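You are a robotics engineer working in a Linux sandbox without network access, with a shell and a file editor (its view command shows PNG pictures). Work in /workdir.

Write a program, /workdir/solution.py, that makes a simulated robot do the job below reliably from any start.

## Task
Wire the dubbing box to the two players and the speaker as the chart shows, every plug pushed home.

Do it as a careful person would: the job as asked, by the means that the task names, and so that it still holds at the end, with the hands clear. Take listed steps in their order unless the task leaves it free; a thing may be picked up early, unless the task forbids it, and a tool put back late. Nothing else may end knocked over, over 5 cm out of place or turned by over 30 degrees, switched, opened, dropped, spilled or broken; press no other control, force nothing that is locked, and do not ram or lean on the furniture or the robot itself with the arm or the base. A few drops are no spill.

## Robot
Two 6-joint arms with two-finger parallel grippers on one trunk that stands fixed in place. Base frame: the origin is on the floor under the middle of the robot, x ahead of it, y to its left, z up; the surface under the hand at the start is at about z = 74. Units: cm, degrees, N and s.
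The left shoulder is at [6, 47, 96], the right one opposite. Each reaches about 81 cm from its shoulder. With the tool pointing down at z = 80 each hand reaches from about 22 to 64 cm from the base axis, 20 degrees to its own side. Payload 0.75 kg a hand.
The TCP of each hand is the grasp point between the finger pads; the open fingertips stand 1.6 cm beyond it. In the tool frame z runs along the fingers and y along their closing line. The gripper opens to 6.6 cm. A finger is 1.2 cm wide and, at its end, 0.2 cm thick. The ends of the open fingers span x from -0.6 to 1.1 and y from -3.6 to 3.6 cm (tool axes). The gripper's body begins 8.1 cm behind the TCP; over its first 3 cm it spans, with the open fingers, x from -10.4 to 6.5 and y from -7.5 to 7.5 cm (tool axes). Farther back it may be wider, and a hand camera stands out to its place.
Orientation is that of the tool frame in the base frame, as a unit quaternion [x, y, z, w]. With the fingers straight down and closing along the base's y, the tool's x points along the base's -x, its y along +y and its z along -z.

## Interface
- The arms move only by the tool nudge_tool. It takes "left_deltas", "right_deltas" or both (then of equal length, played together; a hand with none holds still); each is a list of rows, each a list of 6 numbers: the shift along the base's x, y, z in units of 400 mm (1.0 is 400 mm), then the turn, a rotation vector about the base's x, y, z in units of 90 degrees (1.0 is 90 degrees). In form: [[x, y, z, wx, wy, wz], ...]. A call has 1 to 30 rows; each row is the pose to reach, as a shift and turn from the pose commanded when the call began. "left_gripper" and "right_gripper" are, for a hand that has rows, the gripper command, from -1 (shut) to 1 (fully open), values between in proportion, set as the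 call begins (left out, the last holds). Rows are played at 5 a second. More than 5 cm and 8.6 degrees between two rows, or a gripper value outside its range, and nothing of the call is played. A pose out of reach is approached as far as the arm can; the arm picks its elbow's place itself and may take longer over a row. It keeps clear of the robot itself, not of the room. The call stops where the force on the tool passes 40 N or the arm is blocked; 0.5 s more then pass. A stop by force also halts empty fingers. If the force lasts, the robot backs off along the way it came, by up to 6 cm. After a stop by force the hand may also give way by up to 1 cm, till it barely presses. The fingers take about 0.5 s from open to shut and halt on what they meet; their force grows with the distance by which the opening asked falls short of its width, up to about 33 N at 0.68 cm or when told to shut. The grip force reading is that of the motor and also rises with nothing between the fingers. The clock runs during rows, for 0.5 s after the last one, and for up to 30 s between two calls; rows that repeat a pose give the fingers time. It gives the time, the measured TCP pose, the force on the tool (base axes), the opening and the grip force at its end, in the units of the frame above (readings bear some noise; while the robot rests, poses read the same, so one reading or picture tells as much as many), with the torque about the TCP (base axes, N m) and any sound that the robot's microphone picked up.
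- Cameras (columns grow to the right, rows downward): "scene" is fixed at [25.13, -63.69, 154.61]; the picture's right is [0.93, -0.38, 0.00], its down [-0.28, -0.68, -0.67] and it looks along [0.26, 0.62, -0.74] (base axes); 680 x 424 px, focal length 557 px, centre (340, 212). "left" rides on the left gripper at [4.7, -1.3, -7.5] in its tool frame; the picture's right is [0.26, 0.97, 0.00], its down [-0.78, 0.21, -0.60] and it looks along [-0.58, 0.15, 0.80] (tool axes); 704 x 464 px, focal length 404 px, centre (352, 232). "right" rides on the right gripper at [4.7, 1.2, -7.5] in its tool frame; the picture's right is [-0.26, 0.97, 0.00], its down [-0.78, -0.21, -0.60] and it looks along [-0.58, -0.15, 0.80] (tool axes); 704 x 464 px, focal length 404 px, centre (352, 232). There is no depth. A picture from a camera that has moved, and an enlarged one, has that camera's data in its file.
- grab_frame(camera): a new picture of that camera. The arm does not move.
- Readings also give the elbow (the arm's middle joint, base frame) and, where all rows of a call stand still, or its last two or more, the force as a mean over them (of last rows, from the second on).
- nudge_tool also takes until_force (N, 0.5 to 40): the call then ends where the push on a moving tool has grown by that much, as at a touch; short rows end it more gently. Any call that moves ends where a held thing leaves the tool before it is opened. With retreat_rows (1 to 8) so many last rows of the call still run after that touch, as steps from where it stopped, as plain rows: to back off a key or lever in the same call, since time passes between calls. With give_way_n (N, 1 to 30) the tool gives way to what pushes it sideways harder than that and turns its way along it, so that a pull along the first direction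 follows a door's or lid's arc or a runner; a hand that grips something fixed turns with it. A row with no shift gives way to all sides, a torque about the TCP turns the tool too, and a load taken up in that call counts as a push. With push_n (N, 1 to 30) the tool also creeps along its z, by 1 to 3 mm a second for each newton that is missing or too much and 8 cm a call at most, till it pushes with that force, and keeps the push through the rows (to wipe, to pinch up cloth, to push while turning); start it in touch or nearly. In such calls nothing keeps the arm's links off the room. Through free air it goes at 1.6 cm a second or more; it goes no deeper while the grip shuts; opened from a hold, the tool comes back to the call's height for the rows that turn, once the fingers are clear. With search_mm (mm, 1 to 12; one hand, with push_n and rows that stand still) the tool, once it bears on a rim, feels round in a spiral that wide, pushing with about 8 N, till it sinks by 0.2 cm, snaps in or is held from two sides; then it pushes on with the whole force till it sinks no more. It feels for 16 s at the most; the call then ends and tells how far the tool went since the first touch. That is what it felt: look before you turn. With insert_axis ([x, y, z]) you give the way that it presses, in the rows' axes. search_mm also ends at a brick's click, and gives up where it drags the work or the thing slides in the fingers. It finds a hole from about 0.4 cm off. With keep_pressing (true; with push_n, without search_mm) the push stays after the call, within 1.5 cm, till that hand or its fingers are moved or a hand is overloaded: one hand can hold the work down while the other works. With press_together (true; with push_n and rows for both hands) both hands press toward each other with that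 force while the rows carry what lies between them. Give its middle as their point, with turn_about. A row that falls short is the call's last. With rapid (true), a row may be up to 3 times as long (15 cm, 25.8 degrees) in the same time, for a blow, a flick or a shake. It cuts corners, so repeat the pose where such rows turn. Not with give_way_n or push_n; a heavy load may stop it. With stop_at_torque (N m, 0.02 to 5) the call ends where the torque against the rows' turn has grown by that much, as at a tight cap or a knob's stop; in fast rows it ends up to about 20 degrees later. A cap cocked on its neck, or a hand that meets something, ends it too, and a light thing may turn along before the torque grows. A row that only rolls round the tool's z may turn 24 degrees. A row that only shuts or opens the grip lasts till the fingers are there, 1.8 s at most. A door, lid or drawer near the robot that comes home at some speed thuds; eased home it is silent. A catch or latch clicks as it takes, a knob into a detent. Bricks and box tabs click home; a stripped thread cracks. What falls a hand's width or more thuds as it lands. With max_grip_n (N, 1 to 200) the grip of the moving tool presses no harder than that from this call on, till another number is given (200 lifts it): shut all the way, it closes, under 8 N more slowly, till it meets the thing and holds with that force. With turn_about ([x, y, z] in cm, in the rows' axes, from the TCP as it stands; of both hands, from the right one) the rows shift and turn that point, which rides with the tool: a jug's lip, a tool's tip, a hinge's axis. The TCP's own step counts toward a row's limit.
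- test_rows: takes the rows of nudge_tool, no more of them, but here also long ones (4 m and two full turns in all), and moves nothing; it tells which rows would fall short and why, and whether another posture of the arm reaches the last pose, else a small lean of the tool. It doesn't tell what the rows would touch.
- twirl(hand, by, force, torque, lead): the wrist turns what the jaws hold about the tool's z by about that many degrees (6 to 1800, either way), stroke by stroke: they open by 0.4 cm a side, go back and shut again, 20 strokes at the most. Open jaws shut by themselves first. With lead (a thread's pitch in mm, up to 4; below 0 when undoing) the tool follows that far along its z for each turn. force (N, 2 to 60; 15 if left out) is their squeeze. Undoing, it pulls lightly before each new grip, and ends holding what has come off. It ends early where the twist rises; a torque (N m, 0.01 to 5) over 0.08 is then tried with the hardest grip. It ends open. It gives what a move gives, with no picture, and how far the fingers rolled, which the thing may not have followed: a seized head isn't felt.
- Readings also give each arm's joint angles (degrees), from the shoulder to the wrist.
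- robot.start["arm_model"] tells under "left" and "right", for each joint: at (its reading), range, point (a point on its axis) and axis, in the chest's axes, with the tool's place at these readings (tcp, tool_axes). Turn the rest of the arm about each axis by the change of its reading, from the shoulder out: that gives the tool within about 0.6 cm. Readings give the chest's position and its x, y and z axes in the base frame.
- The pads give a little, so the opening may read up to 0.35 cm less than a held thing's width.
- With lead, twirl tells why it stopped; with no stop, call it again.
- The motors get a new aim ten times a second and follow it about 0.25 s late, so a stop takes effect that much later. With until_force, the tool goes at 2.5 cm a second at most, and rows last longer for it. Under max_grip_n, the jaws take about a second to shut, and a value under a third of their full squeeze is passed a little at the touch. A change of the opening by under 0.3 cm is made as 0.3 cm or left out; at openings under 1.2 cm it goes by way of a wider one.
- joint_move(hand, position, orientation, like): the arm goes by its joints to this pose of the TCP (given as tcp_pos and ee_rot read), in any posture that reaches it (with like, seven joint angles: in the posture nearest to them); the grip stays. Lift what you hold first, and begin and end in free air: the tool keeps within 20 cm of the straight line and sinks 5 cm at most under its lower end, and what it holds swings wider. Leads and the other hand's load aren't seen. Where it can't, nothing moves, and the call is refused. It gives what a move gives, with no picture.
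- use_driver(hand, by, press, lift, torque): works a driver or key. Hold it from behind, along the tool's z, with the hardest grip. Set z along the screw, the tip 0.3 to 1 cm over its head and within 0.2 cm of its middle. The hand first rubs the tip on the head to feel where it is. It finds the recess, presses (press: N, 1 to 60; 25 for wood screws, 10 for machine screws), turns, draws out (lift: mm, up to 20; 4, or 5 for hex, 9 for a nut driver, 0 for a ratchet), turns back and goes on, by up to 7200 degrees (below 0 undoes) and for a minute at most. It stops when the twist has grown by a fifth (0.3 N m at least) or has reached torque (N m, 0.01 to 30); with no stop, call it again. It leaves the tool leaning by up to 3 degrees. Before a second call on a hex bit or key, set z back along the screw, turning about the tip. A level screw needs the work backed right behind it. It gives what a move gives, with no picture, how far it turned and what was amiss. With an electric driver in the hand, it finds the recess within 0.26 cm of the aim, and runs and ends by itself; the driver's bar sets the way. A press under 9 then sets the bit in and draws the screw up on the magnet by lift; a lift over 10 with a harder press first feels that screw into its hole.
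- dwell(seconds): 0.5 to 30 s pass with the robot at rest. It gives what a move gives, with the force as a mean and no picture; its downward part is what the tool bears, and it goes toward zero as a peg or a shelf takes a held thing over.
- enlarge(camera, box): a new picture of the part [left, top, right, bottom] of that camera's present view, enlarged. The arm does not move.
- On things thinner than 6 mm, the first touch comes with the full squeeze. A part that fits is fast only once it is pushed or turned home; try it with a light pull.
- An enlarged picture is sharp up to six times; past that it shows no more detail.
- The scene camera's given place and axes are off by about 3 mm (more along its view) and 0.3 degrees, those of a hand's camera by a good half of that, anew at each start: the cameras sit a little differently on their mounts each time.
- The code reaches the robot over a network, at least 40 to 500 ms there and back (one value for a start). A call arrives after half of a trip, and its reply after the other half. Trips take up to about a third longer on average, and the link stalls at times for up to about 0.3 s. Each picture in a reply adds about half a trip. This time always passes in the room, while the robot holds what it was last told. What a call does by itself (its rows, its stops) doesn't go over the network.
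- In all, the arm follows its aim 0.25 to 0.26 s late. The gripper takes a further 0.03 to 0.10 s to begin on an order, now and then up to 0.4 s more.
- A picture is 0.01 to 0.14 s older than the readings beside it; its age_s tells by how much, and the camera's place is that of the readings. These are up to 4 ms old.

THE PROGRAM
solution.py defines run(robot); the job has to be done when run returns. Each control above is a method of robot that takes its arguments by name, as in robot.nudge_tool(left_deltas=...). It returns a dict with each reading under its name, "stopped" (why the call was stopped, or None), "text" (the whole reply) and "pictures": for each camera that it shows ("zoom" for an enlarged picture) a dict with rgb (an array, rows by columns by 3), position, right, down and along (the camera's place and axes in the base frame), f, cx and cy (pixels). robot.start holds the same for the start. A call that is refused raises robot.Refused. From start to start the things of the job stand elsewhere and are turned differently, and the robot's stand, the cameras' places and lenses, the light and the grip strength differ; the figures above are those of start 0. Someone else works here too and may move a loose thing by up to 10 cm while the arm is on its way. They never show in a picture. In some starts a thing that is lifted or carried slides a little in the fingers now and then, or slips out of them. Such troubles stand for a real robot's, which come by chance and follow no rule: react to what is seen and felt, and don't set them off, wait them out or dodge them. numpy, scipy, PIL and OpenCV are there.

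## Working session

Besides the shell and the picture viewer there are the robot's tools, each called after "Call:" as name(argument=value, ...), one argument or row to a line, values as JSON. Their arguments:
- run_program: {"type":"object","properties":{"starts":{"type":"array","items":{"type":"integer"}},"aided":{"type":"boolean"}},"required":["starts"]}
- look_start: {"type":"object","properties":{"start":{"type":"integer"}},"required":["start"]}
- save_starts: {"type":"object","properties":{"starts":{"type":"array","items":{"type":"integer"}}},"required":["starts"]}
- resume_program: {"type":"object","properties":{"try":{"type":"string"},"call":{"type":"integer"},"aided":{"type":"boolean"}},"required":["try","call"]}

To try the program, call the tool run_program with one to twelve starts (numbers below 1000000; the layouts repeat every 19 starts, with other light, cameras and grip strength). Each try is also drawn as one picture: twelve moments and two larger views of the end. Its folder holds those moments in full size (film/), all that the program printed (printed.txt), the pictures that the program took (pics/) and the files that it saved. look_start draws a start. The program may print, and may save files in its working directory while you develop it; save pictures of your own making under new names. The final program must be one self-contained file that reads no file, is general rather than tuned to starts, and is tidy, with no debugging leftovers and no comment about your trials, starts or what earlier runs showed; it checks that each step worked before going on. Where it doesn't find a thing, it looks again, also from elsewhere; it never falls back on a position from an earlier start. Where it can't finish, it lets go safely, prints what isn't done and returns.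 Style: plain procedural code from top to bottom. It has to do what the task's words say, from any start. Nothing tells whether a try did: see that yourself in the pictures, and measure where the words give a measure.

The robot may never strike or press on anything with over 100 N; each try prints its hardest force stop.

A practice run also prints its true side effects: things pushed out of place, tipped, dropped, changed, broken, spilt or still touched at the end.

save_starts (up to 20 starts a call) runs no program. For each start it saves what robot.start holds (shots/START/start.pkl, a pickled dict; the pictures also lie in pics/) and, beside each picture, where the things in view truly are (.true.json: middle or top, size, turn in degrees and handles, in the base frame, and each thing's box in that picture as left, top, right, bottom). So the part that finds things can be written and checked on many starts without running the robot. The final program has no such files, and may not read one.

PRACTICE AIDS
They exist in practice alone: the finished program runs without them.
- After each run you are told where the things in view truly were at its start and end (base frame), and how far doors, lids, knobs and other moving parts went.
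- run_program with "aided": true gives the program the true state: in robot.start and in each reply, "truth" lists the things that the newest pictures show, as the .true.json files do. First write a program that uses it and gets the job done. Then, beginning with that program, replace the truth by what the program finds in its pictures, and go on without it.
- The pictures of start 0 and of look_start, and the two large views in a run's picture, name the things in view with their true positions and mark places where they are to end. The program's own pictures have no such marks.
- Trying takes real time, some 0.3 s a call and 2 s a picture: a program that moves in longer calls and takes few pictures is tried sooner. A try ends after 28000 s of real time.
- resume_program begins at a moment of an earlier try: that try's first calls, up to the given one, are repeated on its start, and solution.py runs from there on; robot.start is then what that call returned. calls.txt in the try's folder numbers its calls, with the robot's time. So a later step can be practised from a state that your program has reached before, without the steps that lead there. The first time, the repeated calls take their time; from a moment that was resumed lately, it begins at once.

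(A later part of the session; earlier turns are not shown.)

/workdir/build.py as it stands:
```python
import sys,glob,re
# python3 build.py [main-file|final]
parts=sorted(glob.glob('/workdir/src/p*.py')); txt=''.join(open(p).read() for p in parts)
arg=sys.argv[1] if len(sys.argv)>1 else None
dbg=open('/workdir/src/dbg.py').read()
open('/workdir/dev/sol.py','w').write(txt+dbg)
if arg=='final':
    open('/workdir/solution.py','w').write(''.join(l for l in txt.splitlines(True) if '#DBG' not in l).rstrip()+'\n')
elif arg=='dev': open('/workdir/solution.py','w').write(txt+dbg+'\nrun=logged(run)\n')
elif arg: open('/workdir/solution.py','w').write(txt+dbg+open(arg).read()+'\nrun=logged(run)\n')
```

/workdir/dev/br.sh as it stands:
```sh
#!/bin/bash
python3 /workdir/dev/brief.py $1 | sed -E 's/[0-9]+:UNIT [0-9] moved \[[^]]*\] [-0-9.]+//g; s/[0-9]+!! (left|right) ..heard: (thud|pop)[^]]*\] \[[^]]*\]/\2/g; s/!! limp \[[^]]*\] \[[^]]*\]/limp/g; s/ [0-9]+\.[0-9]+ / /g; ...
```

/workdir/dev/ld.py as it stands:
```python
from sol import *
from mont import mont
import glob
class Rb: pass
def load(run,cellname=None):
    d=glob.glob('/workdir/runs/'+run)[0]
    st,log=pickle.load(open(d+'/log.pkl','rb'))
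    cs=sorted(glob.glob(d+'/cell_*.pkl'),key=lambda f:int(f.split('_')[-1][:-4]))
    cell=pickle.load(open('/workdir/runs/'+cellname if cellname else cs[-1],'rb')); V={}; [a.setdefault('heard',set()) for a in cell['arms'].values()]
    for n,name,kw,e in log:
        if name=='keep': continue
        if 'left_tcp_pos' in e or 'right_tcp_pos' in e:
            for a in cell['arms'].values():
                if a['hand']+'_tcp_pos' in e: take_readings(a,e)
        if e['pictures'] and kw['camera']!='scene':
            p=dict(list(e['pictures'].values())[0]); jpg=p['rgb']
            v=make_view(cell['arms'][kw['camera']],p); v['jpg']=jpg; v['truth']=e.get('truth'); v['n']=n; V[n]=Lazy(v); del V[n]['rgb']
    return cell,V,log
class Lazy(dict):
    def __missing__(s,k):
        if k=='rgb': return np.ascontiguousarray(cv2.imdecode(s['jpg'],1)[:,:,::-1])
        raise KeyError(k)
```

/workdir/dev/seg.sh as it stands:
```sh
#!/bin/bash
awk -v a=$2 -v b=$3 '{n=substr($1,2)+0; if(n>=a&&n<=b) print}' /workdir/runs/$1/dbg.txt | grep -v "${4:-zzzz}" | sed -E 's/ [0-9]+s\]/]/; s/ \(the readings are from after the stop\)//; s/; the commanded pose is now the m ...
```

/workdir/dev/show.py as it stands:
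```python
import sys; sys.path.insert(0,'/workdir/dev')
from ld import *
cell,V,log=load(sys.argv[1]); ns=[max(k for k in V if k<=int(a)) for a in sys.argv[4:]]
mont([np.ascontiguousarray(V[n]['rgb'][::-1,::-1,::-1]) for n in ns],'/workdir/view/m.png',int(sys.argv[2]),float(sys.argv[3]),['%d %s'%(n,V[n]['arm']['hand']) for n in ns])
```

Call:
run_program(
  starts=[2586,240,241,242,243,244,245,246,247,248,249,250],
)

```text
start 2586: the program ran to its end; ended at 1183 s after 763 calls; force stops 1, the hardest at 40 N; side effects: none; picture: runs/039_start2586/film.png
truly, at the start (base frame, cm): green lead middle [32.1, -3.9, 74.4]; green plug middle [24.4, 16.2, 74.6], turned 17.0 degrees; green plug middle [28.2, 17.3, 74.6], turned 17.0 degrees; white lead middle [43.9, -33.5, 74.3]; white plug middle [41.5, -20.3, 74.6], turned 1.0 degrees; white plug middle [43.1, -19.4, 74.6], turned 11.0 degrees; red lead middle [51.4, -47.9, 74.6]; red plug middle [47.8, -39.2, 74.8], turned 26.0 degrees; red plug middle [51.6, -38.4, 74.6], turned 10.0 degrees; yellow lead middle [31.9, -44.1, 74.4]; yellow plug middle [33.8, -34.5, 74.8], turned -15.0 degrees; yellow plug middle [37.7, -36.4, 74.6], turned -27.0 degrees; blue lead middle [38.6, 10.8, 74.4]; blue plug middle [43.5, 24.3, 74.6], turned -29.0 degrees; blue plug middle [47.0, 22.4, 74.6], turned -29.0 degrees; orange lead middle [33.0, 7.9, 74.5]
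truly, at the end (base frame, cm): green lead middle [39.8, -0.7, 75.8]; green plug middle [55.0, -21.5, 78.2], turned 85.0 degrees; green plug middle [51.3, 15.0, 78.2], turned -81.0 degrees; white lead middle [42.3, -9.1, 75.3]; white plug middle [54.9, -1.1, 78.2], turned -89.0 degrees; white plug middle [55.0, -17.5, 78.2], turned -89.0 degrees; red lead middle [46.4, -10.6, 76.2]; red plug middle [55.0, -5.6, 78.2], turned -89.0 degrees; red plug middle [55.0, -13.5, 78.2], turned -89.0 degrees; yellow lead middle [50.9, -42.3, 76.2]; yellow plug middle [55.0, -42.9, 78.2], turned -90.0 degrees; yellow plug middle [55.0, -33.5, 78.2], turned -90.0 degrees; blue lead middle [42.0, -39.6, 75.4]; blue plug middle [54.9, -29.5, 78.2], turned 88.0 degrees; blue plug middle [54.9, -47.4, 78.2], turned 90.0 degrees; orange lead middle [42.0, -41.7, 75.6]
All twelve plugs are home.

start 240: the program ran to its end; ended at 1302 s after 760 calls; force stops 0; side effects: none; picture: runs/039_start240/film.png
truly, at the start (base frame, cm): green lead middle [28.5, 0.2, 74.3]; green plug middle [24.0, 21.3, 74.6], turned 7.0 degrees; green plug middle [28.0, 21.7, 74.6], turned 7.0 degrees; white lead middle [27.7, -29.6, 74.4]; white plug middle [26.5, -15.8, 74.6], turned -2.0 degrees; white plug middle [30.5, -15.9, 74.7], turned -6.0 degrees; red lead middle [50.2, -45.1, 74.5]; red plug middle [45.9, -36.5, 74.8], turned 20.0 degrees; red plug middle [49.8, -35.7, 74.6], turned 11.0 degrees; yellow lead middle [42.7, -26.6, 74.4]; yellow plug middle [41.0, -17.0, 74.8], turned 5.0 degrees; yellow plug middle [45.3, -17.2, 74.6], turned -5.0 degrees; blue lead middle [41.6, 11.8, 74.3]; blue plug middle [43.9, 25.9, 74.6], turned -17.0 degrees; blue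 plug middle [47.7, 24.8, 74.6], turned -17.0 degrees; orange lead middle [33.0, 10.4, 74.3]
truly, at the end (base frame, cm): green lead middle [40.6, -3.8, 75.1]; green plug middle [55.0, -16.6, 78.2], turned -87.0 degrees; green plug middle [54.8, 21.5, 78.2], turned 108.0 degrees; white lead middle [51.4, -0.9, 77.7]; white plug middle [54.9, 4.0, 78.2], turned -90.0 degrees; white plug middle [55.0, -12.5, 78.2], turned -90.0 degrees; red lead middle [52.1, -2.3, 76.1]; red plug middle [55.0, -8.5, 78.2], turned -90.0 degrees; red plug middle [54.9, -0.5, 78.2], turned 90.0 degrees; yellow lead middle [48.7, -35.6, 76.0]; yellow plug middle [54.9, -38.0, 78.2], turned -90.0 degrees; yellow plug middle [55.0, -28.5, 78.2], turned -90.0 degrees; blue lead middle [42.4, -34.9, 75.2]; blue plug middle [55.0, -24.5, 78.2], turned -89.0 degrees; blue plug middle [54.9, -42.5, 78.2], turned -88.0 degrees; orange lead middle [44.2, -24.5, 75.3]
All twelve plugs are home.

start 241: the program ran to its end; ended at 1168 s after 715 calls; force stops 0; side effects: none; picture: runs/039_start241/film.png
truly, at the start (base frame, cm): green lead middle [22.2, -5.2, 74.3]; green plug middle [19.2, 16.0, 74.6], turned 5.0 degrees; green plug middle [23.1, 16.2, 74.6], turned 4.0 degrees; white lead middle [22.6, -47.8, 74.3]; white plug middle [22.8, -33.9, 74.6], turned -7.0 degrees; white plug middle [26.8, -34.4, 74.6], turned -8.0 degrees; red lead middle [43.8, -44.9, 74.3]; red plug middle [37.4, -37.5, 74.8], turned 36.0 degrees; red plug middle [41.0, -36.1, 74.9], turned 34.0 degrees; yellow lead middle [38.6, -29.5, 74.4]; yellow plug middle [31.3, -23.0, 74.6], turned 36.0 degrees; yellow plug middle [34.5, -20.7, 74.6], turned 36.0 degrees; blue lead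 middle [41.2, 11.9, 74.3]; blue plug middle [39.4, 26.0, 74.6], turned 0.0 degrees; blue plug middle [43.4, 26.0, 74.6], turned 0.0 degrees; orange lead middle [40.8, 11.9, 74.5]
truly, at the end (base frame, cm): green lead middle [41.1, 0.9, 75.7]; green plug middle [49.9, -16.6, 78.2], turned 92.0 degrees; green plug middle [49.9, 19.8, 78.2], turned -89.0 degrees; white lead middle [39.4, -2.8, 75.8]; white plug middle [50.0, 4.0, 78.2], turned -90.0 degrees; white plug middle [50.0, -12.5, 78.2], turned -90.0 degrees; red lead middle [43.9, -2.1, 78.0]; red plug middle [49.9, -8.5, 78.2], turned -89.0 degrees; red plug middle [50.0, -0.5, 78.2], turned 91.0 degrees; yellow lead middle [47.2, -37.2, 76.3]; yellow plug middle [50.0, -37.9, 78.2], turned -90.0 degrees; yellow plug middle [50.0, -28.5, 78.2], turned -89.0 degrees; blue lead middle [40.4, -37.9, 75.4]; blue plug middle [50.0, -24.5, 78.2], turned -88.0 degrees; blue plug middle [49.9, -42.4, 78.2], turned 90.0 degrees; orange lead middle [37.9, -38.0, 76.4]
All twelve plugs are home.

start 242: the program ran to its end; ended at 1187 s after 634 calls; force stops 0; side effects: none; picture: runs/039_start242/film.png
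truly, at the start (base frame, cm): green lead middle [29.9, -9.7, 74.3]; green plug middle [21.0, 9.8, 74.6], turned 21.0 degrees; green plug middle [24.7, 11.1, 74.6], turned 21.0 degrees; white lead middle [27.6, -39.8, 74.3]; white plug middle [25.6, -26.0, 74.6], turned 1.0 degrees; white plug middle [29.7, -26.0, 74.6], turned 1.0 degrees; red lead middle [42.9, -45.0, 74.4]; red plug middle [38.7, -36.5, 74.6], turned 14.0 degrees; red plug middle [42.7, -35.6, 74.6], turned 14.0 degrees; yellow lead middle [43.3, -56.9, 75.2]; yellow plug middle [43.0, -47.0, 74.6], turned -14.0 degrees; yellow plug middle [47.0, -48.1, 74.6], turned -13.0 degrees; blue lead middle [36.6, 8.0, 74.3]; blue plug middle [37.0, 22.2, 74.6], turned -9.0 degrees; blue plug middle [40.9, 21.6, 74.6], turned -9.0 degrees; orange lead middle [25.6, 0.3, 74.4]
truly, at the end (base frame, cm): green lead middle [37.7, -7.3, 75.2]; green plug middle [49.9, 9.5, 78.2], turned 90.0 degrees; green plug middle [50.0, -26.5, 78.2], turned -90.0 degrees; white lead middle [39.9, -13.6, 75.8]; white plug middle [49.9, -6.1, 78.2], turned -89.0 degrees; white plug middle [50.0, -22.5, 78.2], turned -89.0 degrees; red lead middle [46.4, -11.0, 76.3]; red plug middle [50.0, -18.5, 78.2], turned -89.0 degrees; red plug middle [50.0, -10.6, 78.2], turned 90.0 degrees; yellow lead middle [41.3, -42.3, 76.1]; yellow plug middle [50.0, -38.5, 78.2], turned -90.0 degrees; yellow plug middle [49.9, -48.0, 78.2], turned 88.0 degrees; blue lead middle [38.6, -43.0, 75.5]; blue plug middle [50.0, -34.5, 78.2], turned 91.0 degrees; blue plug middle [49.9, -52.5, 78.2], turned 90.0 degrees; orange lead middle [36.8, -48.2, 75.7]
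All twelve plugs are home.

start 243: the program ran to its end; ended at 1028 s after 647 calls; force stops 0; side effects: none; picture: runs/039_start243/film.png
truly, at the start (base frame, cm): green lead middle [26.0, 10.1, 74.4]; green plug middle [20.7, 30.9, 74.6], turned 10.0 degrees; green plug middle [24.6, 31.6, 74.6], turned 10.0 degrees; white lead middle [42.5, -25.0, 74.4]; white plug middle [36.1, -12.7, 74.6], turned 20.0 degrees; white plug middle [39.9, -11.3, 74.6], turned 20.0 degrees; red lead middle [43.4, -36.0, 74.8]; red plug middle [38.5, -27.7, 74.6], turned 16.0 degrees; red plug middle [42.3, -26.6, 74.6], turned 16.0 degrees; yellow lead middle [32.1, -40.5, 74.4]; yellow plug middle [29.6, -31.0, 74.8], turned 10.0 degrees; yellow plug middle [33.9, -30.9, 74.6], turned 0.0 degrees; blue lead middle [44.2, 9.9, 74.3]; blue plug middle [43.7, 24.1, 74.6], turned -5.0 degrees; blue plug middle [47.7, 23.7, 74.6], turned -5.0 degrees; orange lead middle [28.6, 13.4, 74.3]
truly, at the end (base frame, cm): green lead middle [37.5, 0.2, 75.5]; green plug middle [50.0, -11.5, 78.2], turned -90.0 degrees; green plug middle [50.0, 24.5, 78.2], turned -89.0 degrees; white lead middle [37.4, 0.5, 75.4]; white plug middle [49.9, 8.9, 78.2], turned 91.0 degrees; white plug middle [50.0, -7.5, 78.2], turned -89.0 degrees; red lead middle [44.1, 3.3, 75.9]; red plug middle [50.0, -3.5, 78.2], turned -90.0 degrees; red plug middle [50.0, 4.4, 78.2], turned 90.0 degrees; yellow lead middle [43.9, -31.6, 76.2]; yellow plug middle [49.7, -33.7, 78.2], turned -90.0 degrees; yellow plug middle [50.0, -23.5, 78.2], turned -90.0 degrees; blue lead middle [37.7, -31.8, 75.2]; blue plug middle [50.0, -19.5, 78.2], turned -86.0 degrees; blue plug middle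 [49.8, -38.2, 78.2], turned 89.0 degrees; orange lead middle [38.0, -32.4, 75.9]
All twelve plugs are home.

start 244: the program ran to its end; ended at 1621 s after 1026 calls; force stops 1, the hardest at 40 N; side effects: none; picture: runs/039_start244/film.png
truly, at the start (base frame, cm): green lead middle [38.9, 1.5, 74.3]; green plug middle [26.2, 18.9, 74.9], turned -4.0 degrees; green plug middle [30.1, 21.0, 74.6], turned 31.0 degrees; white lead middle [28.5, -30.8, 74.3]; white plug middle [30.8, -17.1, 74.6], turned -16.0 degrees; white plug middle [34.6, -18.3, 74.6], turned -16.0 degrees; red lead middle [50.9, -42.7, 74.5]; red plug middle [45.2, -35.0, 74.9], turned 33.0 degrees; red plug middle [49.0, -33.5, 74.6], turned 20.0 degrees; yellow lead middle [41.8, -34.5, 74.4]; yellow plug middle [40.5, -24.8, 74.8], turned 3.0 degrees; yellow plug middle [44.7, -25.2, 74.6], turned -7.0 degrees; blue lead middle [44.0, 12.3, 74.4]; blue plug middle [42.9, 26.6, 74.6], turned -3.0 degrees; blue plug middle [47.1, 26.3, 74.6], turned -3.0 degrees; orange lead middle [27.1, 13.6, 74.3]
truly, at the end (base frame, cm): green lead middle [39.1, 5.3, 75.5]; green plug middle [54.8, 19.4, 78.2], turned 105.0 degrees; green plug middle [52.3, -17.8, 78.2], turned 98.0 degrees; white lead middle [41.1, -2.7, 75.7]; white plug middle [54.9, 4.0, 78.2], turned -89.0 degrees; white plug middle [51.8, -13.9, 78.2], turned -82.0 degrees; red lead middle [47.8, -2.8, 76.6]; red plug middle [51.3, -9.9, 78.2], turned -82.0 degrees; red plug middle [55.0, -0.5, 78.2], turned -89.0 degrees; yellow lead middle [48.3, -36.4, 75.9]; yellow plug middle [54.9, -38.0, 78.2], turned -90.0 degrees; yellow plug middle [54.0, -29.7, 78.2], turned -82.0 degrees;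 blue lead middle [41.8, -31.3, 75.9]; blue plug middle [54.9, -42.5, 78.2], turned -90.0 degrees; blue plug middle [53.5, -25.7, 78.2], turned 98.0 degrees; orange lead middle [41.2, -38.2, 75.7]
All twelve plugs are home.

start 245: the program ran to its end; ended at 1100 s after 671 calls; force stops 0; side effects: none; picture: runs/039_start245/film.png
truly, at the start (base frame, cm): green lead middle [20.8, 24.4, 65.1]; green plug middle [24.6, 37.5, 74.6], turned -22.0 degrees; green plug middle [28.3, 36.1, 74.6], turned -21.0 degrees; white lead middle [38.8, -25.4, 74.4]; white plug middle [28.8, -15.5, 74.6], turned 37.0 degrees; white plug middle [32.1, -13.1, 74.6], turned 38.0 degrees; red lead middle [42.9, -32.2, 74.4]; red plug middle [42.5, -22.6, 74.7], turned -14.0 degrees; red plug middle [46.4, -23.4, 74.6], turned -10.0 degrees; yellow lead middle [43.5, -42.1, 75.3]; yellow plug middle [39.2, -33.4, 74.6], turned 12.0 degrees; yellow plug middle [43.2, -32.5, 74.7], turned -55.0 degrees; blue lead middle [41.8, 13.8, 74.5]; blue plug middle [41.8, 28.0, 74.6], turned -5.0 degrees; blue plug middle [45.8, 27.6, 74.6], turned -5.0 degrees; orange lead middle [36.1, 8.1, 74.3]
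truly, at the end (base frame, cm): green lead middle [40.4, 5.4, 75.2]; green plug middle [55.0, -11.5, 78.2], turned -90.0 degrees; green plug middle [54.8, 24.6, 78.2], turned -87.0 degrees; white lead middle [45.5, 3.6, 75.7]; white plug middle [54.9, 9.0, 78.2], turned -90.0 degrees; white plug middle [55.0, -7.5, 78.2], turned 100.0 degrees; red lead middle [46.3, 0.5, 76.1]; red plug middle [54.9, 4.5, 78.2], turned 89.0 degrees; red plug middle [55.0, -3.5, 78.2], turned 83.0 degrees; yellow lead middle [47.1, -29.1, 76.3]; yellow plug middle [53.7, -32.8, 78.2], turned -93.0 degrees; yellow plug middle [55.0, -23.5, 78.2], turned -90.0 degrees; blue lead middle [44.8, -32.7, 75.5]; blue plug middle [53.5, -37.3, 78.2], turned 88.0 degrees; blue plug middle [55.0, -19.5, 78.2], turned 90.0 degrees; orange lead middle [41.4, -32.4, 75.6]
All twelve plugs are home.

start 246: the program ran to its end; ended at 1173 s after 759 calls; force stops 1, the hardest at 40 N; side effects: none; picture: runs/039_start246/film.png
truly, at the start (base frame, cm): green lead middle [22.0, 2.1, 71.7]; green plug middle [23.4, 22.7, 74.6], turned -14.0 degrees; green plug middle [27.6, 22.0, 74.6], turned -10.0 degrees; white lead middle [23.6, -44.2, 74.3]; white plug middle [25.3, -30.4, 74.6], turned -14.0 degrees; white plug middle [29.2, -31.4, 74.6], turned -14.0 degrees; red lead middle [48.9, -26.6, 74.5]; red plug middle [42.3, -19.7, 74.8], turned 37.0 degrees; red plug middle [45.8, -17.7, 74.6], turned 29.0 degrees; yellow lead middle [36.7, -31.9, 74.4]; yellow plug middle [31.1, -23.8, 74.8], turned 31.0 degrees; yellow plug middle [35.2, -22.3, 74.6], turned 19.0 degrees; blue lead middle [46.2, 14.4, 74.3]; blue plug middle [44.9, 28.6, 74.6], turned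 -2.0 degrees; blue plug middle [48.9, 28.4, 74.6], turned -2.0 degrees; orange lead middle [35.3, 12.2, 74.3]
truly, at the end (base frame, cm): green lead middle [39.8, 0.3, 75.0]; green plug middle [55.0, -16.6, 78.2], turned 93.0 degrees; green plug middle [52.8, 21.0, 78.2], turned -92.0 degrees; white lead middle [45.0, -2.6, 75.7]; white plug middle [54.9, 3.9, 78.2], turned -91.0 degrees; white plug middle [55.0, -12.5, 78.2], turned -89.0 degrees; red lead middle [48.3, -2.1, 76.4]; red plug middle [55.0, -8.5, 78.2], turned -90.0 degrees; red plug middle [55.0, -0.6, 78.2], turned -90.0 degrees; yellow lead middle [49.0, -36.6, 76.2]; yellow plug middle [54.9, -38.0, 78.2], turned -90.0 degrees; yellow plug middle [55.0, -28.5, 78.2], turned -90.0 degrees; blue lead middle [43.1, -36.6, 75.5]; blue plug middle [54.9, -24.5, 78.2], turned -90.0 degrees; blue plug middle [54.9, -42.5, 78.2], turned 90.0 degrees; orange lead middle [42.2, -38.6, 75.8]
All twelve plugs are home.

start 247: the program ran to its end; ended at 1281 s after 760 calls; force stops 0; side effects: none; picture: runs/039_start247/film.png
truly, at the start (base frame, cm): green lead middle [28.1, 3.8, 74.3]; green plug middle [26.6, 25.2, 74.6], turned 0.0 degrees; green plug middle [30.6, 25.1, 74.6], turned 0.0 degrees; white lead middle [43.5, -18.2, 74.4]; white plug middle [34.3, -7.6, 74.6], turned 33.0 degrees; white plug middle [37.7, -5.5, 74.6], turned 32.0 degrees; red lead middle [46.3, -28.5, 75.1]; red plug middle [43.2, -19.4, 74.6], turned 2.0 degrees; red plug middle [47.3, -19.1, 75.0], turned 42.0 degrees; yellow lead middle [47.3, -14.9, 74.6]; yellow plug middle [47.8, -5.1, 74.6], turned -15.0 degrees; yellow plug middle [51.8, -6.2, 74.6], turned -15.0 degrees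; blue lead middle [49.2, 12.5, 74.5]; blue plug middle [46.5, 26.3, 74.6], turned 7.0 degrees; blue plug middle [50.5, 26.7, 74.6], turned 7.0 degrees; orange lead middle [47.0, 22.4, 74.3]
truly, at the end (base frame, cm): green lead middle [43.0, 7.4, 75.6]; green plug middle [55.0, -6.5, 78.2], turned 96.0 degrees; green plug middle [55.0, 29.5, 78.2], turned -87.0 degrees; white lead middle [42.7, 6.9, 75.5]; white plug middle [54.9, 14.0, 78.2], turned 90.0 degrees; white plug middle [55.0, -2.5, 78.2], turned 85.0 degrees; red lead middle [46.3, 5.6, 76.0]; red plug middle [55.0, 1.5, 78.2], turned 89.0 degrees; red plug middle [55.0, 9.5, 78.2], turned 91.0 degrees; yellow lead middle [45.9, -22.7, 76.2]; yellow plug middle [55.0, -18.5, 78.2], turned -90.0 degrees; yellow plug middle [54.2, -28.7, 78.2], turned -33.0 degrees; blue lead middle [42.1, -25.5, 75.2]; blue plug middle [55.0, -14.5, 78.2], turned 90.0 degrees; blue plug middle [54.4, -33.2, 78.2], turned 91.0 degrees; orange lead middle [41.1, -25.0, 75.3]
All twelve plugs are home.

start 248: the program ran to its end; ended at 1384 s after 876 calls; force stops 2, the hardest at 40 N; side effects: none; picture: runs/039_start248/film.png
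truly, at the start (base frame, cm): green lead middle [28.3, 4.2, 74.3]; green plug middle [25.9, 25.5, 74.6], turned 3.0 degrees; green plug middle [29.9, 25.6, 74.6], turned 3.0 degrees; white lead middle [42.1, -24.5, 74.3]; white plug middle [34.3, -12.9, 74.6], turned 27.0 degrees; white plug middle [37.8, -11.1, 74.6], turned 27.0 degrees; red lead middle [50.3, -27.8, 74.9]; red plug middle [43.6, -20.8, 74.6], turned 27.0 degrees; red plug middle [47.1, -19.0, 74.6], turned 28.0 degrees; yellow lead middle [31.2, -31.1, 74.4]; yellow plug middle [30.6, -21.3, 74.8], turned -1.0 degrees; yellow plug middle [34.8, -22.0, 74.6], turned -11.0 degrees; blue lead middle [44.3, 11.9, 74.3]; blue plug middle [43.5, 26.1, 74.6], turned -2.0 degrees; blue plug middle [47.5, 25.9, 74.6], turned -3.0 degrees; orange lead middle [46.4, 18.2, 74.4]
truly, at the end (base frame, cm): green lead middle [40.9, 6.3, 75.7]; green plug middle [55.0, -11.5, 78.2], turned -90.0 degrees; green plug middle [54.7, 25.9, 78.2], turned -72.0 degrees; white lead middle [42.5, 1.7, 75.3]; white plug middle [54.9, 8.7, 78.2], turned -89.0 degrees; white plug middle [55.0, -7.5, 78.2], turned -89.0 degrees; red lead middle [46.2, -0.6, 76.3]; red plug middle [54.9, 4.2, 78.2], turned 87.0 degrees; red plug middle [54.9, -3.5, 78.2], turned 84.0 degrees; yellow lead middle [47.4, -29.8, 76.1]; yellow plug middle [54.2, -33.0, 78.2], turned -105.0 degrees; yellow plug middle [54.9, -23.5, 78.2], turned -90.0 degrees; blue lead middle [45.6, -29.7, 76.8]; blue plug middle [55.0, -19.5, 78.2], turned -89.0 degrees; blue plug middle [53.0, -37.3, 78.2], turned 76.0 degrees; orange lead middle [40.6, -26.2, 75.1]
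All twelve plugs are home.

start 249: the program ran to its end; ended at 1129 s after 760 calls; force stops 0; side effects: none; picture: runs/039_start249/film.png
truly, at the start (base frame, cm): green lead middle [32.1, -3.9, 74.4]; green plug middle [24.3, 16.2, 74.6], turned 17.0 degrees; green plug middle [28.2, 17.3, 74.6], turned 17.0 degrees; white lead middle [43.9, -33.5, 74.3]; white plug middle [41.5, -20.3, 74.6], turned 1.0 degrees; white plug middle [43.1, -19.4, 74.6], turned 11.0 degrees; red lead middle [51.4, -47.9, 74.6]; red plug middle [47.8, -39.2, 74.8], turned 26.0 degrees; red plug middle [51.6, -38.4, 74.6], turned 10.0 degrees; yellow lead middle [31.9, -44.1, 74.4]; yellow plug middle [33.8, -34.5, 74.8], turned -15.0 degrees; yellow plug middle [37.8, -36.4, 74.6], turned -27.0 degrees; blue lead middle [38.6, 10.8, 74.4]; blue plug middle [43.4, 24.3, 74.6], turned -29.0 degrees; blue plug middle [46.9, 22.4, 74.6], turned -29.0 degrees; orange lead middle [33.0, 7.9, 74.5]
truly, at the end (base frame, cm): green lead middle [42.2, 1.3, 75.9]; green plug middle [54.7, 17.4, 78.2], turned 97.0 degrees; green plug middle [55.0, -21.5, 78.2], turned 89.0 degrees; white lead middle [44.4, -7.1, 75.3]; white plug middle [55.0, -17.5, 78.2], turned -88.0 degrees; white plug middle [54.9, -1.1, 78.2], turned -80.0 degrees; red lead middle [50.5, -6.3, 76.8]; red plug middle [55.0, -13.5, 78.2], turned -90.0 degrees; red plug middle [55.0, -5.5, 78.2], turned 50.0 degrees; yellow lead middle [49.0, -41.4, 76.2]; yellow plug middle [54.9, -43.0, 78.2], turned -90.0 degrees; yellow plug middle [55.0, -33.5, 78.2], turned -90.0 degrees; blue lead middle [42.8, -35.5, 75.2]; blue plug middle [54.9, -29.5, 78.2], turned 90.0 degrees; blue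 plug middle [54.9, -47.5, 78.2], turned 90.0 degrees; orange lead middle [41.1, -37.9, 75.5]
All twelve plugs are home.

start 250: the program ran to its end; ended at 1038 s after 685 calls; force stops 0; side effects: none; picture: runs/039_start250/film.png
truly, at the start (base frame, cm): green lead middle [22.6, 0.8, 72.6]; green plug middle [25.1, 21.6, 74.6], turned -13.0 degrees; green plug middle [29.0, 20.7, 74.6], turned -13.0 degrees; white lead middle [31.6, -32.3, 74.3]; white plug middle [34.1, -18.7, 74.6], turned -17.0 degrees; white plug middle [38.0, -19.9, 74.6], turned -18.0 degrees; red lead middle [43.8, -50.1, 74.5]; red plug middle [47.2, -41.1, 74.8], turned -27.0 degrees; red plug middle [50.5, -43.5, 74.6], turned -36.0 degrees; yellow lead middle [51.0, -36.3, 74.4]; yellow plug middle [44.9, -28.7, 74.6], turned 27.0 degrees; yellow plug middle [48.5, -26.9, 74.6], turned 27.0 degrees; blue lead middle [41.4, 10.2, 74.3]; blue plug middle [45.2, 24.1, 74.6], turned -26.0 degrees; blue plug middle [48.8, 22.3, 74.6], turned -26.0 degrees; orange lead middle [30.5, 8.0, 74.3]
truly, at the end (base frame, cm): green lead middle [41.7, -9.0, 75.6]; green plug middle [55.0, -21.5, 78.2], turned -89.0 degrees; green plug middle [54.8, 14.2, 78.2], turned -72.0 degrees; white lead middle [42.3, -8.7, 75.3]; white plug middle [55.0, -1.0, 78.2], turned -89.0 degrees; white plug middle [55.0, -17.5, 78.2], turned -90.0 degrees; red lead middle [52.6, -7.0, 76.3]; red plug middle [54.9, -13.5, 78.2], turned -90.0 degrees; red plug middle [55.0, -5.5, 78.2], turned -90.0 degrees; yellow lead middle [48.8, -40.2, 76.3]; yellow plug middle [55.0, -33.5, 78.2], turned -88.0 degrees; yellow plug middle [54.9, -43.0, 78.2], turned 90.0 degrees; blue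 lead middle [42.4, -39.9, 75.2]; blue plug middle [55.0, -29.5, 78.2], turned -82.0 degrees; blue plug middle [54.9, -47.5, 78.2], turned -90.0 degrees; orange lead middle [41.3, -42.2, 75.7]
All twelve plugs are home.
```

```bash
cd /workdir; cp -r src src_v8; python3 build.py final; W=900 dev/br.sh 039
```

```text
039_start240 | 57 red R in3* | 92 red R in2* | 127 yel R in8* | 162 yel R in9* | 196 whi R in4* | 230 whi R | 246 whi R tow7 | 263 whi L bad2.25 | 274 whi L | 292 whi L tow5 F301 | 314 whi L look4@337 | 340 whi L in1* | 388 blu L>R lay | 407 blu R in7* | 440 blu R in10 s* | 497 ora L>R lay | 522 ora R in6* | 560 ora R in11 s* | 612 gre L  in0(1)  s* | 685 gre R in5 s* || ROUND732(0)  760 1302s END [] cpu 40.35
039_start241 | 53 red R in3 s* | 102 red R in2* | 141 yel R in8* | 177 yel R in9 s* | 228 whi R in4* | 264 whi R in1(1)* | 332 blu L>R lay | 353 blu R in7* | 392 blu R in10 s* | 444 ora L>R lay | 465 ora R in6* | 504 ora R in11* | 542 gre L in0* look15@605 tow8 | 628 gre L>R lay | 646 gre R in5 s* || ROUND688(0) 715 1168s END [] cpu 39.6
039_start242 | 65 red R in3 s* | 123 red R in2 s* | 174 yel R in8* | 210 yel R in9* | 259 whi R in4* | 293 whi R in1* | 340 blu L>R lay | 359 blu R in7* | 393 blu R in10* | 428 ora R in6* look4@478 | 480 ora R in11* | 513 gre R in5* | 548 gre L inf notow tow1 F564 | 571 gre R in0* || ROUND606(0) 634 1187s END [] cpu 35.17
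039_start243 | 43 red R in3* | 83 red L in2* | 117 yel R in8 s* | 169 yel R in9* | 204 whi R in4* | 247 whi L in1 s* | 311 blu L>R lay | 331 blu R in7* | 365 blu R in10* | 406 ora L>R lay | 427 ora R in6* | 477 ora R in11 s* | 531 gre L in0* | 565 gre R inf tow6 | 590 gre R in5* || ROUND619(0) 647 1028s END [] cpu 34.06
039_start244 | 47 red R in3* | 82 red L in2* | 122 yel R in8* | 159 yel R in9* | 196 whi R in4 F241 F241 s- s* | 267 whi R in1(1)* tow3 | 356 blu L>R lay | 376 blu R in7* | 426 blu R in10* | 472 ora L>R lay | 495 ora R in6* look6@542 | 544 ora R in11* | 579 gre R in5* | 614 gre R>L lay left622 LOST | 629 gre R>L | 645 gre R>L tow6 | 659 gre L inf tow- F680 | 685 gre L inf tow- F703 | 708 gre L inf tow8 F718 | 723 gre L inf tow8 pop | 739 gre L inf tow4 F749 | 754 gre L inf tow8 F763 | 768 gre L inf tow5 F778 | 783 gre L inf tow- F801 | 806 gre L inf tow1 F816 | 821 gre L inf tow- F839 || ROUND842(1)  unseen856 | 868 blu R | 884 blu R tow6 | 900 blu R in7* | 936 gre R>L lay | 955 gre L in0 s* || ROUND999(0) 1026 1621s END [] cpu 51.15
039_start245 | 39 red R in3* | 73 red R in2* | 106 yel R in8 s* | 161 yel R  in9* | 214 whi R bad2.34 | 226 whi R in4(1)* | 275 whi R>L lay | 295 whi L in1* | 341 blu L>R lay | 360 blu R in7* | 395 blu R in10* | 429 ora L>R lay | 454 ora R in6* look5@493 | 497 ora R in11* | 532 gre L in0 s* | 592 gre L>R lay | 610 gre R in5* || ROUND643(0) 671 1100s END [] cpu 35.35
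039_start246 | 57 red R in3* | 93 red L in2* | 136 yel R in8* | 170 yel R in9* | 205 whi R cant lay | 226 whi R in4* | 269 whi R 292limp None 311limp None F314 F314 in1(1) s* | 347 blu L>R lay | 365 blu R in7* | 398 blu R | 414 blu R tow1 F423 | 430 blu R | 446 blu R tow8 | 462 blu R in10* | 499 ora L>R lay | 524 ora R in6 s* look6@586 | 589 ora R in11* | 622 gre L  in0* | 667 gre L>R lay | 685 gre R in5 s* || ROUND732(0) 759 1173s END [] cpu 40.84
039_start247 | 63 red R in3(1) s* | 141 red L in2* | 181 yel R in8* | 219 yel R in9* | 258 whi R 290limp None  in4 s* | 319 whi L in1* | 370 blu L>R lay | 389 blu R in7* | 425 blu R in10* | 462 ora L>R lay | 487 ora R in6* | 542 ora L>R lay | 561 ora R in11 s* | 619 gre L in0* | 656 gre L>R lay | 674 gre R 699limp None in5(1)* || ROUND733(0) 760 1281s END [] cpu 35.01
039_start248 | 47 red R | 63 red R in3 F108 F108 s* | 115 red R in2 F154 s- s* | 177 yel R in8* | 211 yel R in9* | 252 whi R in4 s* | 305 whi R>L lay | 324 whi L in1(1)* | 397 blu L>R lay | 416 blu R in7* | 453 blu R cant lay | 470 blu R | 486 blu R tow1 | 503 blu R | 519 blu R tow1 | 535 blu R in10 s* | 592 ora L>R lay | 617 ora R in6 s* look6@688 | 690 ora L>R lay | 708 ora R in11* | 745 gre L  in0 s* | 795 gre L>R lay | 814 gre R in5* || ROUND849(0) 876 1384s END [] cpu 43.25
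039_start249 | 43 red R | 61 red R tow4 | 78 red R in3* | 118 red R in2* | 151 yel R in8* | 188 yel R in9* | 223 whi R in4* | 259 whi R in1* tow8 | 328 blu L>R lay | 347 blu R in7 s* | 397 blu R in10* | 431 ora L>R lay | 456 ora R in6 s* look8@523 | 525 ora R in11 s* | 580 gre R in5 s* | 633 gre R>L | 649 gre R>L tow7 | 665 gre R>L lay | 684 gre L  in0  s* || ROUND734(0)  760 1129s END [] cpu 41.61
039_start250 | 53 red R in3* | 96 red R in2* | 136 yel R in8* | 168 yel R in9* | 206 whi R in4* | 241 whi R in1* | 296 blu L>R lay | 316 blu R in7 s* | 367 blu R in10* | 408 ora L>R lay | 433 ora R in6 s* look4@495 | 497 ora R in11* | 533 gre L in0 s* | 592 gre L>R lay | 610 gre R in5 s* || ROUND657(0) 685 1038s END [] cpu 35.66
039_start2586 | 43 red R | 60 red R>R lay | 79 red R in3 s* | 136 red R F164 F164 in2* | 171 yel R in8* | 206 yel R in9* | 249 whi R in4* | 284 whi R in1* tow8 | 368 blu L>R lay | 387 blu R in7 s* | 438 blu R in10 s* | 496 ora L>R lay | 519 ora R in6* | 569 ora R in11(1)* | 628 gre R in5 s* | 680 gre R>L lay | 698 gre L in0* || ROUND737(0) 763 1183s END [] cpu 39.74
```

```bash
cd /workdir && W=200 dev/seg.sh 039_start244 606 900 "hover\|trim\|enter\|push \|clutter\|down \[" | head -110
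```

```text
[606]    !! right ['heard: snap'] [53.89 -17.1 79.69]
[608]   HOME right green 5 0 True [1.34 0.11 -0.18]
[612]  found green 1 [([33.9, -21.6, 74.6] 104, 0.84)] 
[614]   close 0.0 [([33.88, -21.4, 74.57] 101, 0.9)] 
[614]  PLAN green right for left speaker INPUT [25. 0. 0.] 4.04
[616]   pick refit [-0.04 -0.02 0.05] h 0.36 pitch -0.04 0.88 0.9
[621]   held [-0.73 -0.13 1.73] lean 17.64 skew -0.05 match 0.62 open 1.2
[621]   stray [0. 0. 0. 0.15 0. 0.]
[621]   lay at [33.39 10. 60. 0.] cost 2.12
[621]   carry [36. -23. 130.] [33. -4. 129.] [33. 9. 79.]
[622]    !! right ['heard: thud', 'stopped in row 11 (right hand): the held thing left the tool'] [35.66 -22.89 101.31]
[623]  LOST
[627]  found green 1 [([36.6, -20.2, 74.7] 118, 1.0), ([54.9, -18.3, 75.5] 7, 0.98), ([34.1, -16.6, 74.8] 65, 0.61)] 
[629]   close 0.0 [([36.54, -19.97, 74.48] 114, 1.0)] 
[629]  PLAN green right for left speaker INPUT [25. 0. 0.] 3.04
[631]   pick refit [0.03 -0.13 0.35] h 0.57 pitch -0.28 1.0 1.0
[636]   held [-0.15 0.03 1.23] lean 24.6 skew 0.01 match 0.84 open 1.16
[636]   stray [0. 0. 0. 0.3 0. 0.]
[638]   held [-0.17 0.02 1.29] lean 23.46 skew 0.0 match 0.72 open 1.16
[638]   stray [0. 0. 0. 0.28 0. 0.]
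[638]   CAUGHT
[643]  found green 1 [([37., -20.4, 74.6] 120, 1.0), ([54.8, -18.7, 75.5] 9, 0.99)] 
[645]   close 0.0 [([36.93, -20.19, 74.45] 119, 1.0)] 
[645]  PLAN green right for left speaker INPUT [25. 0. 0.] 19.04
[647]   tow 32 0.53 3
[647]   pull 0.72 [39.83 -24.86 74.86] [-3.08 -8.46 0.]
[651]   cord grip [0.13 -0.03 0.18] 0.17 [-5.31 -5.6 6.51]
[654]   towed 0.29 [-3.02 -8.3 1.23]
[659]  found green 1 [([54.9, -18.1, 75.6] 7, 0.99), ([35.1, -28., 74.8] 68, 0.86)] 
[659]  PLAN green left direct speaker INPUT [25. 0. 0.] inf
[661]   tow 32 0.83 5
[661]   pull 1.36 [48.08 -20.35 74.86] [-16.74 -2.95 0.]
[677]   cord grip [0.08 1.03 2.85] 0.11 [2.25 2. -1.14]
[680]    !! right ["stopped in row 2 (right hand): the force on the tool changed by as much as was asked; the commanded pose now lies on the row's line, as far along as the tool got"] [48.23 -19.5 78.
[680]   towed 0.21 [-0.13 -0.02 1.17]
[685]  found green 1 [([53.6, -18.6, 75.7] 8, 0.94), ([34.8, -28.1, 74.6] 66, 0.8)] 
[685]  PLAN green left direct speaker INPUT [25. 0. 0.] inf
[687]   tow 31 0.9 6
[687]   pull 1.35 [45.97 -21.04 74.86] [-13. 0. 0.]
[700]   cord grip [0.82 0.38 2.73] 0.13 [-0.88 -0.29 -1.63]
[703]    !! right ["stopped in row 2 (right hand): the force on the tool changed by as much as was asked; the commanded pose now lies on the row's line, as far along as the tool got"] [46.66 -20.22 79
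[703]   towed 0.23 [-0.09 0.33 1.63]
[708]  found green 1 [([53.6, -18.7, 75.7] 8, 0.94), ([34.6, -28.5, 74.8] 63, 0.68)] 
[708]  PLAN green left direct speaker INPUT [25. 0. 0.] inf
[710]   tow 44 2.35 9
[710]   pull 1.36 [43.11 -22.08 74.86] [-16.74 2.95 0.]
[715]   cord grip [-0.04 0.57 0.5] 0.29 [-5.77 -3.22 8.34]
[718]    !! right ["stopped in row 4 (right hand): the force on the tool changed by as much as was asked; the commanded pose now lies on the row's line, as far along as the tool got"] [40.78 -22.69 79
[718]   towed 0.34 [-2.69 -0.84 1.29]
[723]  found green 1 [([53.8, -18.9, 75.7] 8, 0.94), ([34.7, -28.4, 74.5] 65, 0.89)] 
[723]  PLAN green left direct speaker INPUT [25. 0. 0.] inf
[725]   tow 31 2.6 16
[725]   pull 2.04 [36.94 -25.04 74.86] [-11.26 -6.5 0.]
[730]   cord grip [-0.17 -0.88 0.38] 0.3 [0.86 -2.51 8.38]
[734]    !! right ['heard: pop'] [25.63 -31.73 78.07]
[734]   towed 0.36 [-11.32 -6.69 0.97]
[739]  found green 1 [([53.5, -18.3, 75.8] 8, 0.94)] 
[739]  PLAN green left direct speaker INPUT [25. 0. 0.] inf
[741]   tow 20 2.7 18
[741]   pull 2.42 [35.3 -26.41 74.86] [-8.86 -1.56 0.]
[746]   cord grip [-0.57 -0.34 0.15] 0.23 [-2.96 -2.47 4.63]
[749]    !! right ["stopped in row 3 (right hand): the force on the tool changed by as much as was asked; the commanded pose now lies on the row's line, as far along as the tool got"] [33.73 -26.01 78
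[749]   towed 0.32 [-1.58 0.36 1.75]
[754]  found green 1 [([53.3, -18.7, 75.7] 8, 0.94)] 
[754]  PLAN green left direct speaker INPUT [25. 0. 0.] inf
[756]   tow 19 1.65 11
[756]   pull 1.29 [40.89 -22.4 74.86] [-12.8 -2.26 0.]
[760]   cord grip [-0.11 -0.02 0.18] 0.17 [-8.32 -6.5 8.53]
[763]    !! right ["stopped in row 3 (right hand): the force on the tool changed by as much as was asked; the commanded pose now lies on the row's line, as far along as the tool got"] [40.27 -22.39 79
[763]   towed 0.29 [-0.83 -0.17 1.71]
[768]  found green 1 [([53.5, -18.6, 75.7] 9, 0.94)] 
[768]  PLAN green left direct speaker INPUT [25. 0. 0.] inf
[770]   tow 19 2.1 14
[770]   pull 1.4 [38.33 -23.4 74.86] [-13. 0. 0.]
[775]   cord grip [-0.66 -0.12 0.16] 0.23 [-3.98 -1.84 5.98]
[778]    !! right ["stopped in row 4 (right hand): the force on the tool changed by as much as was asked; the commanded pose now lies on the row's line, as far along as the tool got"] [36.87 -22.9 78.
[778]   towed 0.32 [-1.42 0.54 1.64]
[783]  found green 1 [([53.5, -18.8, 75.7] 9, 0.94)] 
[783]  PLAN green left direct speaker INPUT [25. 0. 0.] inf
[785]   tow 18 3.9 6
[785]   pull 1.31 [45.84 -21.07 74.86] [-13. 0. 0.]
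[798]   cord grip [0.31 0.72 2.43] 0.1 [4.57 3.55 -0.99]
[801]    !! right ["stopped in row 3 (right hand): the force on the tool changed by as much as was asked; the commanded pose now lies on the row's line, as far along as the tool got"] [45.97 -20.32 79
[801]   towed 0.25 [-0.42 0.26 1.83]
[806]  found green 1 [([53.5, -18.7, 75.7] 8, 0.94)] 
[806]  PLAN green left direct speaker INPUT [25. 0. 0.] inf
[808]   tow 18 2.4 16
[808]   pull 1.84 [36.1 -22.52 74.86] [-11.26 -6.5 0.]
[813]   cord grip [-0.25 0.3 0.15] 0.23 [-4.14 -1.46 14.98]
[816]    !! right ["stopped in row 3 (right hand): the force on the tool changed by as much as was asked; the commanded pose now lies on the row's line, as far along as the tool got"] [35.22 -23.43 78
[816]   towed 0.34 [-1.04 -1.12 1.55]
[821]  found green 1 [([53.4, -18.4, 75.7] 8, 0.94)] 
[821]  PLAN green left direct speaker INPUT [25. 0. 0.] inf
[823]   tow 18 4.16 3
[823]   pull 1.56 [48.8 -20.31 74.86] [-13.02 10.93 0.]
[836]   cord grip [-0.85 0.45 1.57] 0.1 [5.75 4.64 -1.71]
[839]    !! right ["stopped in row 4 (right hand): the force on the tool changed by as much as was asked; the commanded pose now lies on the row's line, as far along as the tool got"] [46.93 -19.07 78
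[839]   towed 0.19 [-1.19 1.11 1.06]
[842] ROUND ['green lead in speaker INPUT']
[844]   inspect tape LEFT True empty [] gap -0.05 match 1.0 rim 0.98 [0.18 0.26 -0.06] [1. -0.01 0.04]
[846]   inspect tape RIGHT True empty [] gap -0.07 match 1.0 rim 0.99 [0.42 0.15 -0.21] [1. 0.01 0.05]
[848]   inspect port 1 True empty [] gap 0.9 match 0.65 rim 0.31 [-0.01 -1.07 -0.9] [0.96 0.15 -0.25]
[850]   UNIT 2 moved [-2.24 -0.8] 6.84
[850]   inspect port 2 True empty [7] gap 0.03 match 1.0 rim 0.96 [-0.26 -0.1 0.15] [1. 0.02 0.01]
[852]   inspect port 3 True empty [] gap 0.08 match 1.0 rim 0.99 [-0.12 -0.24 -0.14] [1. 0.01 -0.]
[854]   inspect port 4 True empty [] gap 0.03 match 1.0 rim 0.99 [-0.1 -0.21 -0.05] [1. 0.01 -0.01]
[856]   inspect port 5 True empty [7] gap 1.23 match 0.35 rim 0.89 [-1.14 -0.02 -0.13] [1. -0.04 -0.01]
[858]   inspect port 6 True empty [7] gap 0.0 match 1.0 rim 0.98 [0.1 -0.2 -0.04] [1. 0.01 -0.01]
[860]   inspect video VIDEO True empty [] gap 0.0 match 1.0 rim 0.91 [0.03 0.07 -0.1] [1. 0. 0.01]
[862]   inspect video LEFT True empty [] gap 0.0 match 1.0 rim 0.91 [0.11 0.08 -0.2] [1. 0. 0.03]
```

```bash
cd /workdir && python3 dev/show.py 039_start244 4 0.52 612 614 621 627 629 636 645 657 659 683 685 706 708 721 737 752 >/dev/null 2>&1; ls -la view/m.png
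```

```text
-rw-r--r-- 1 agent agent 2193478 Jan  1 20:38 view/m.png
```

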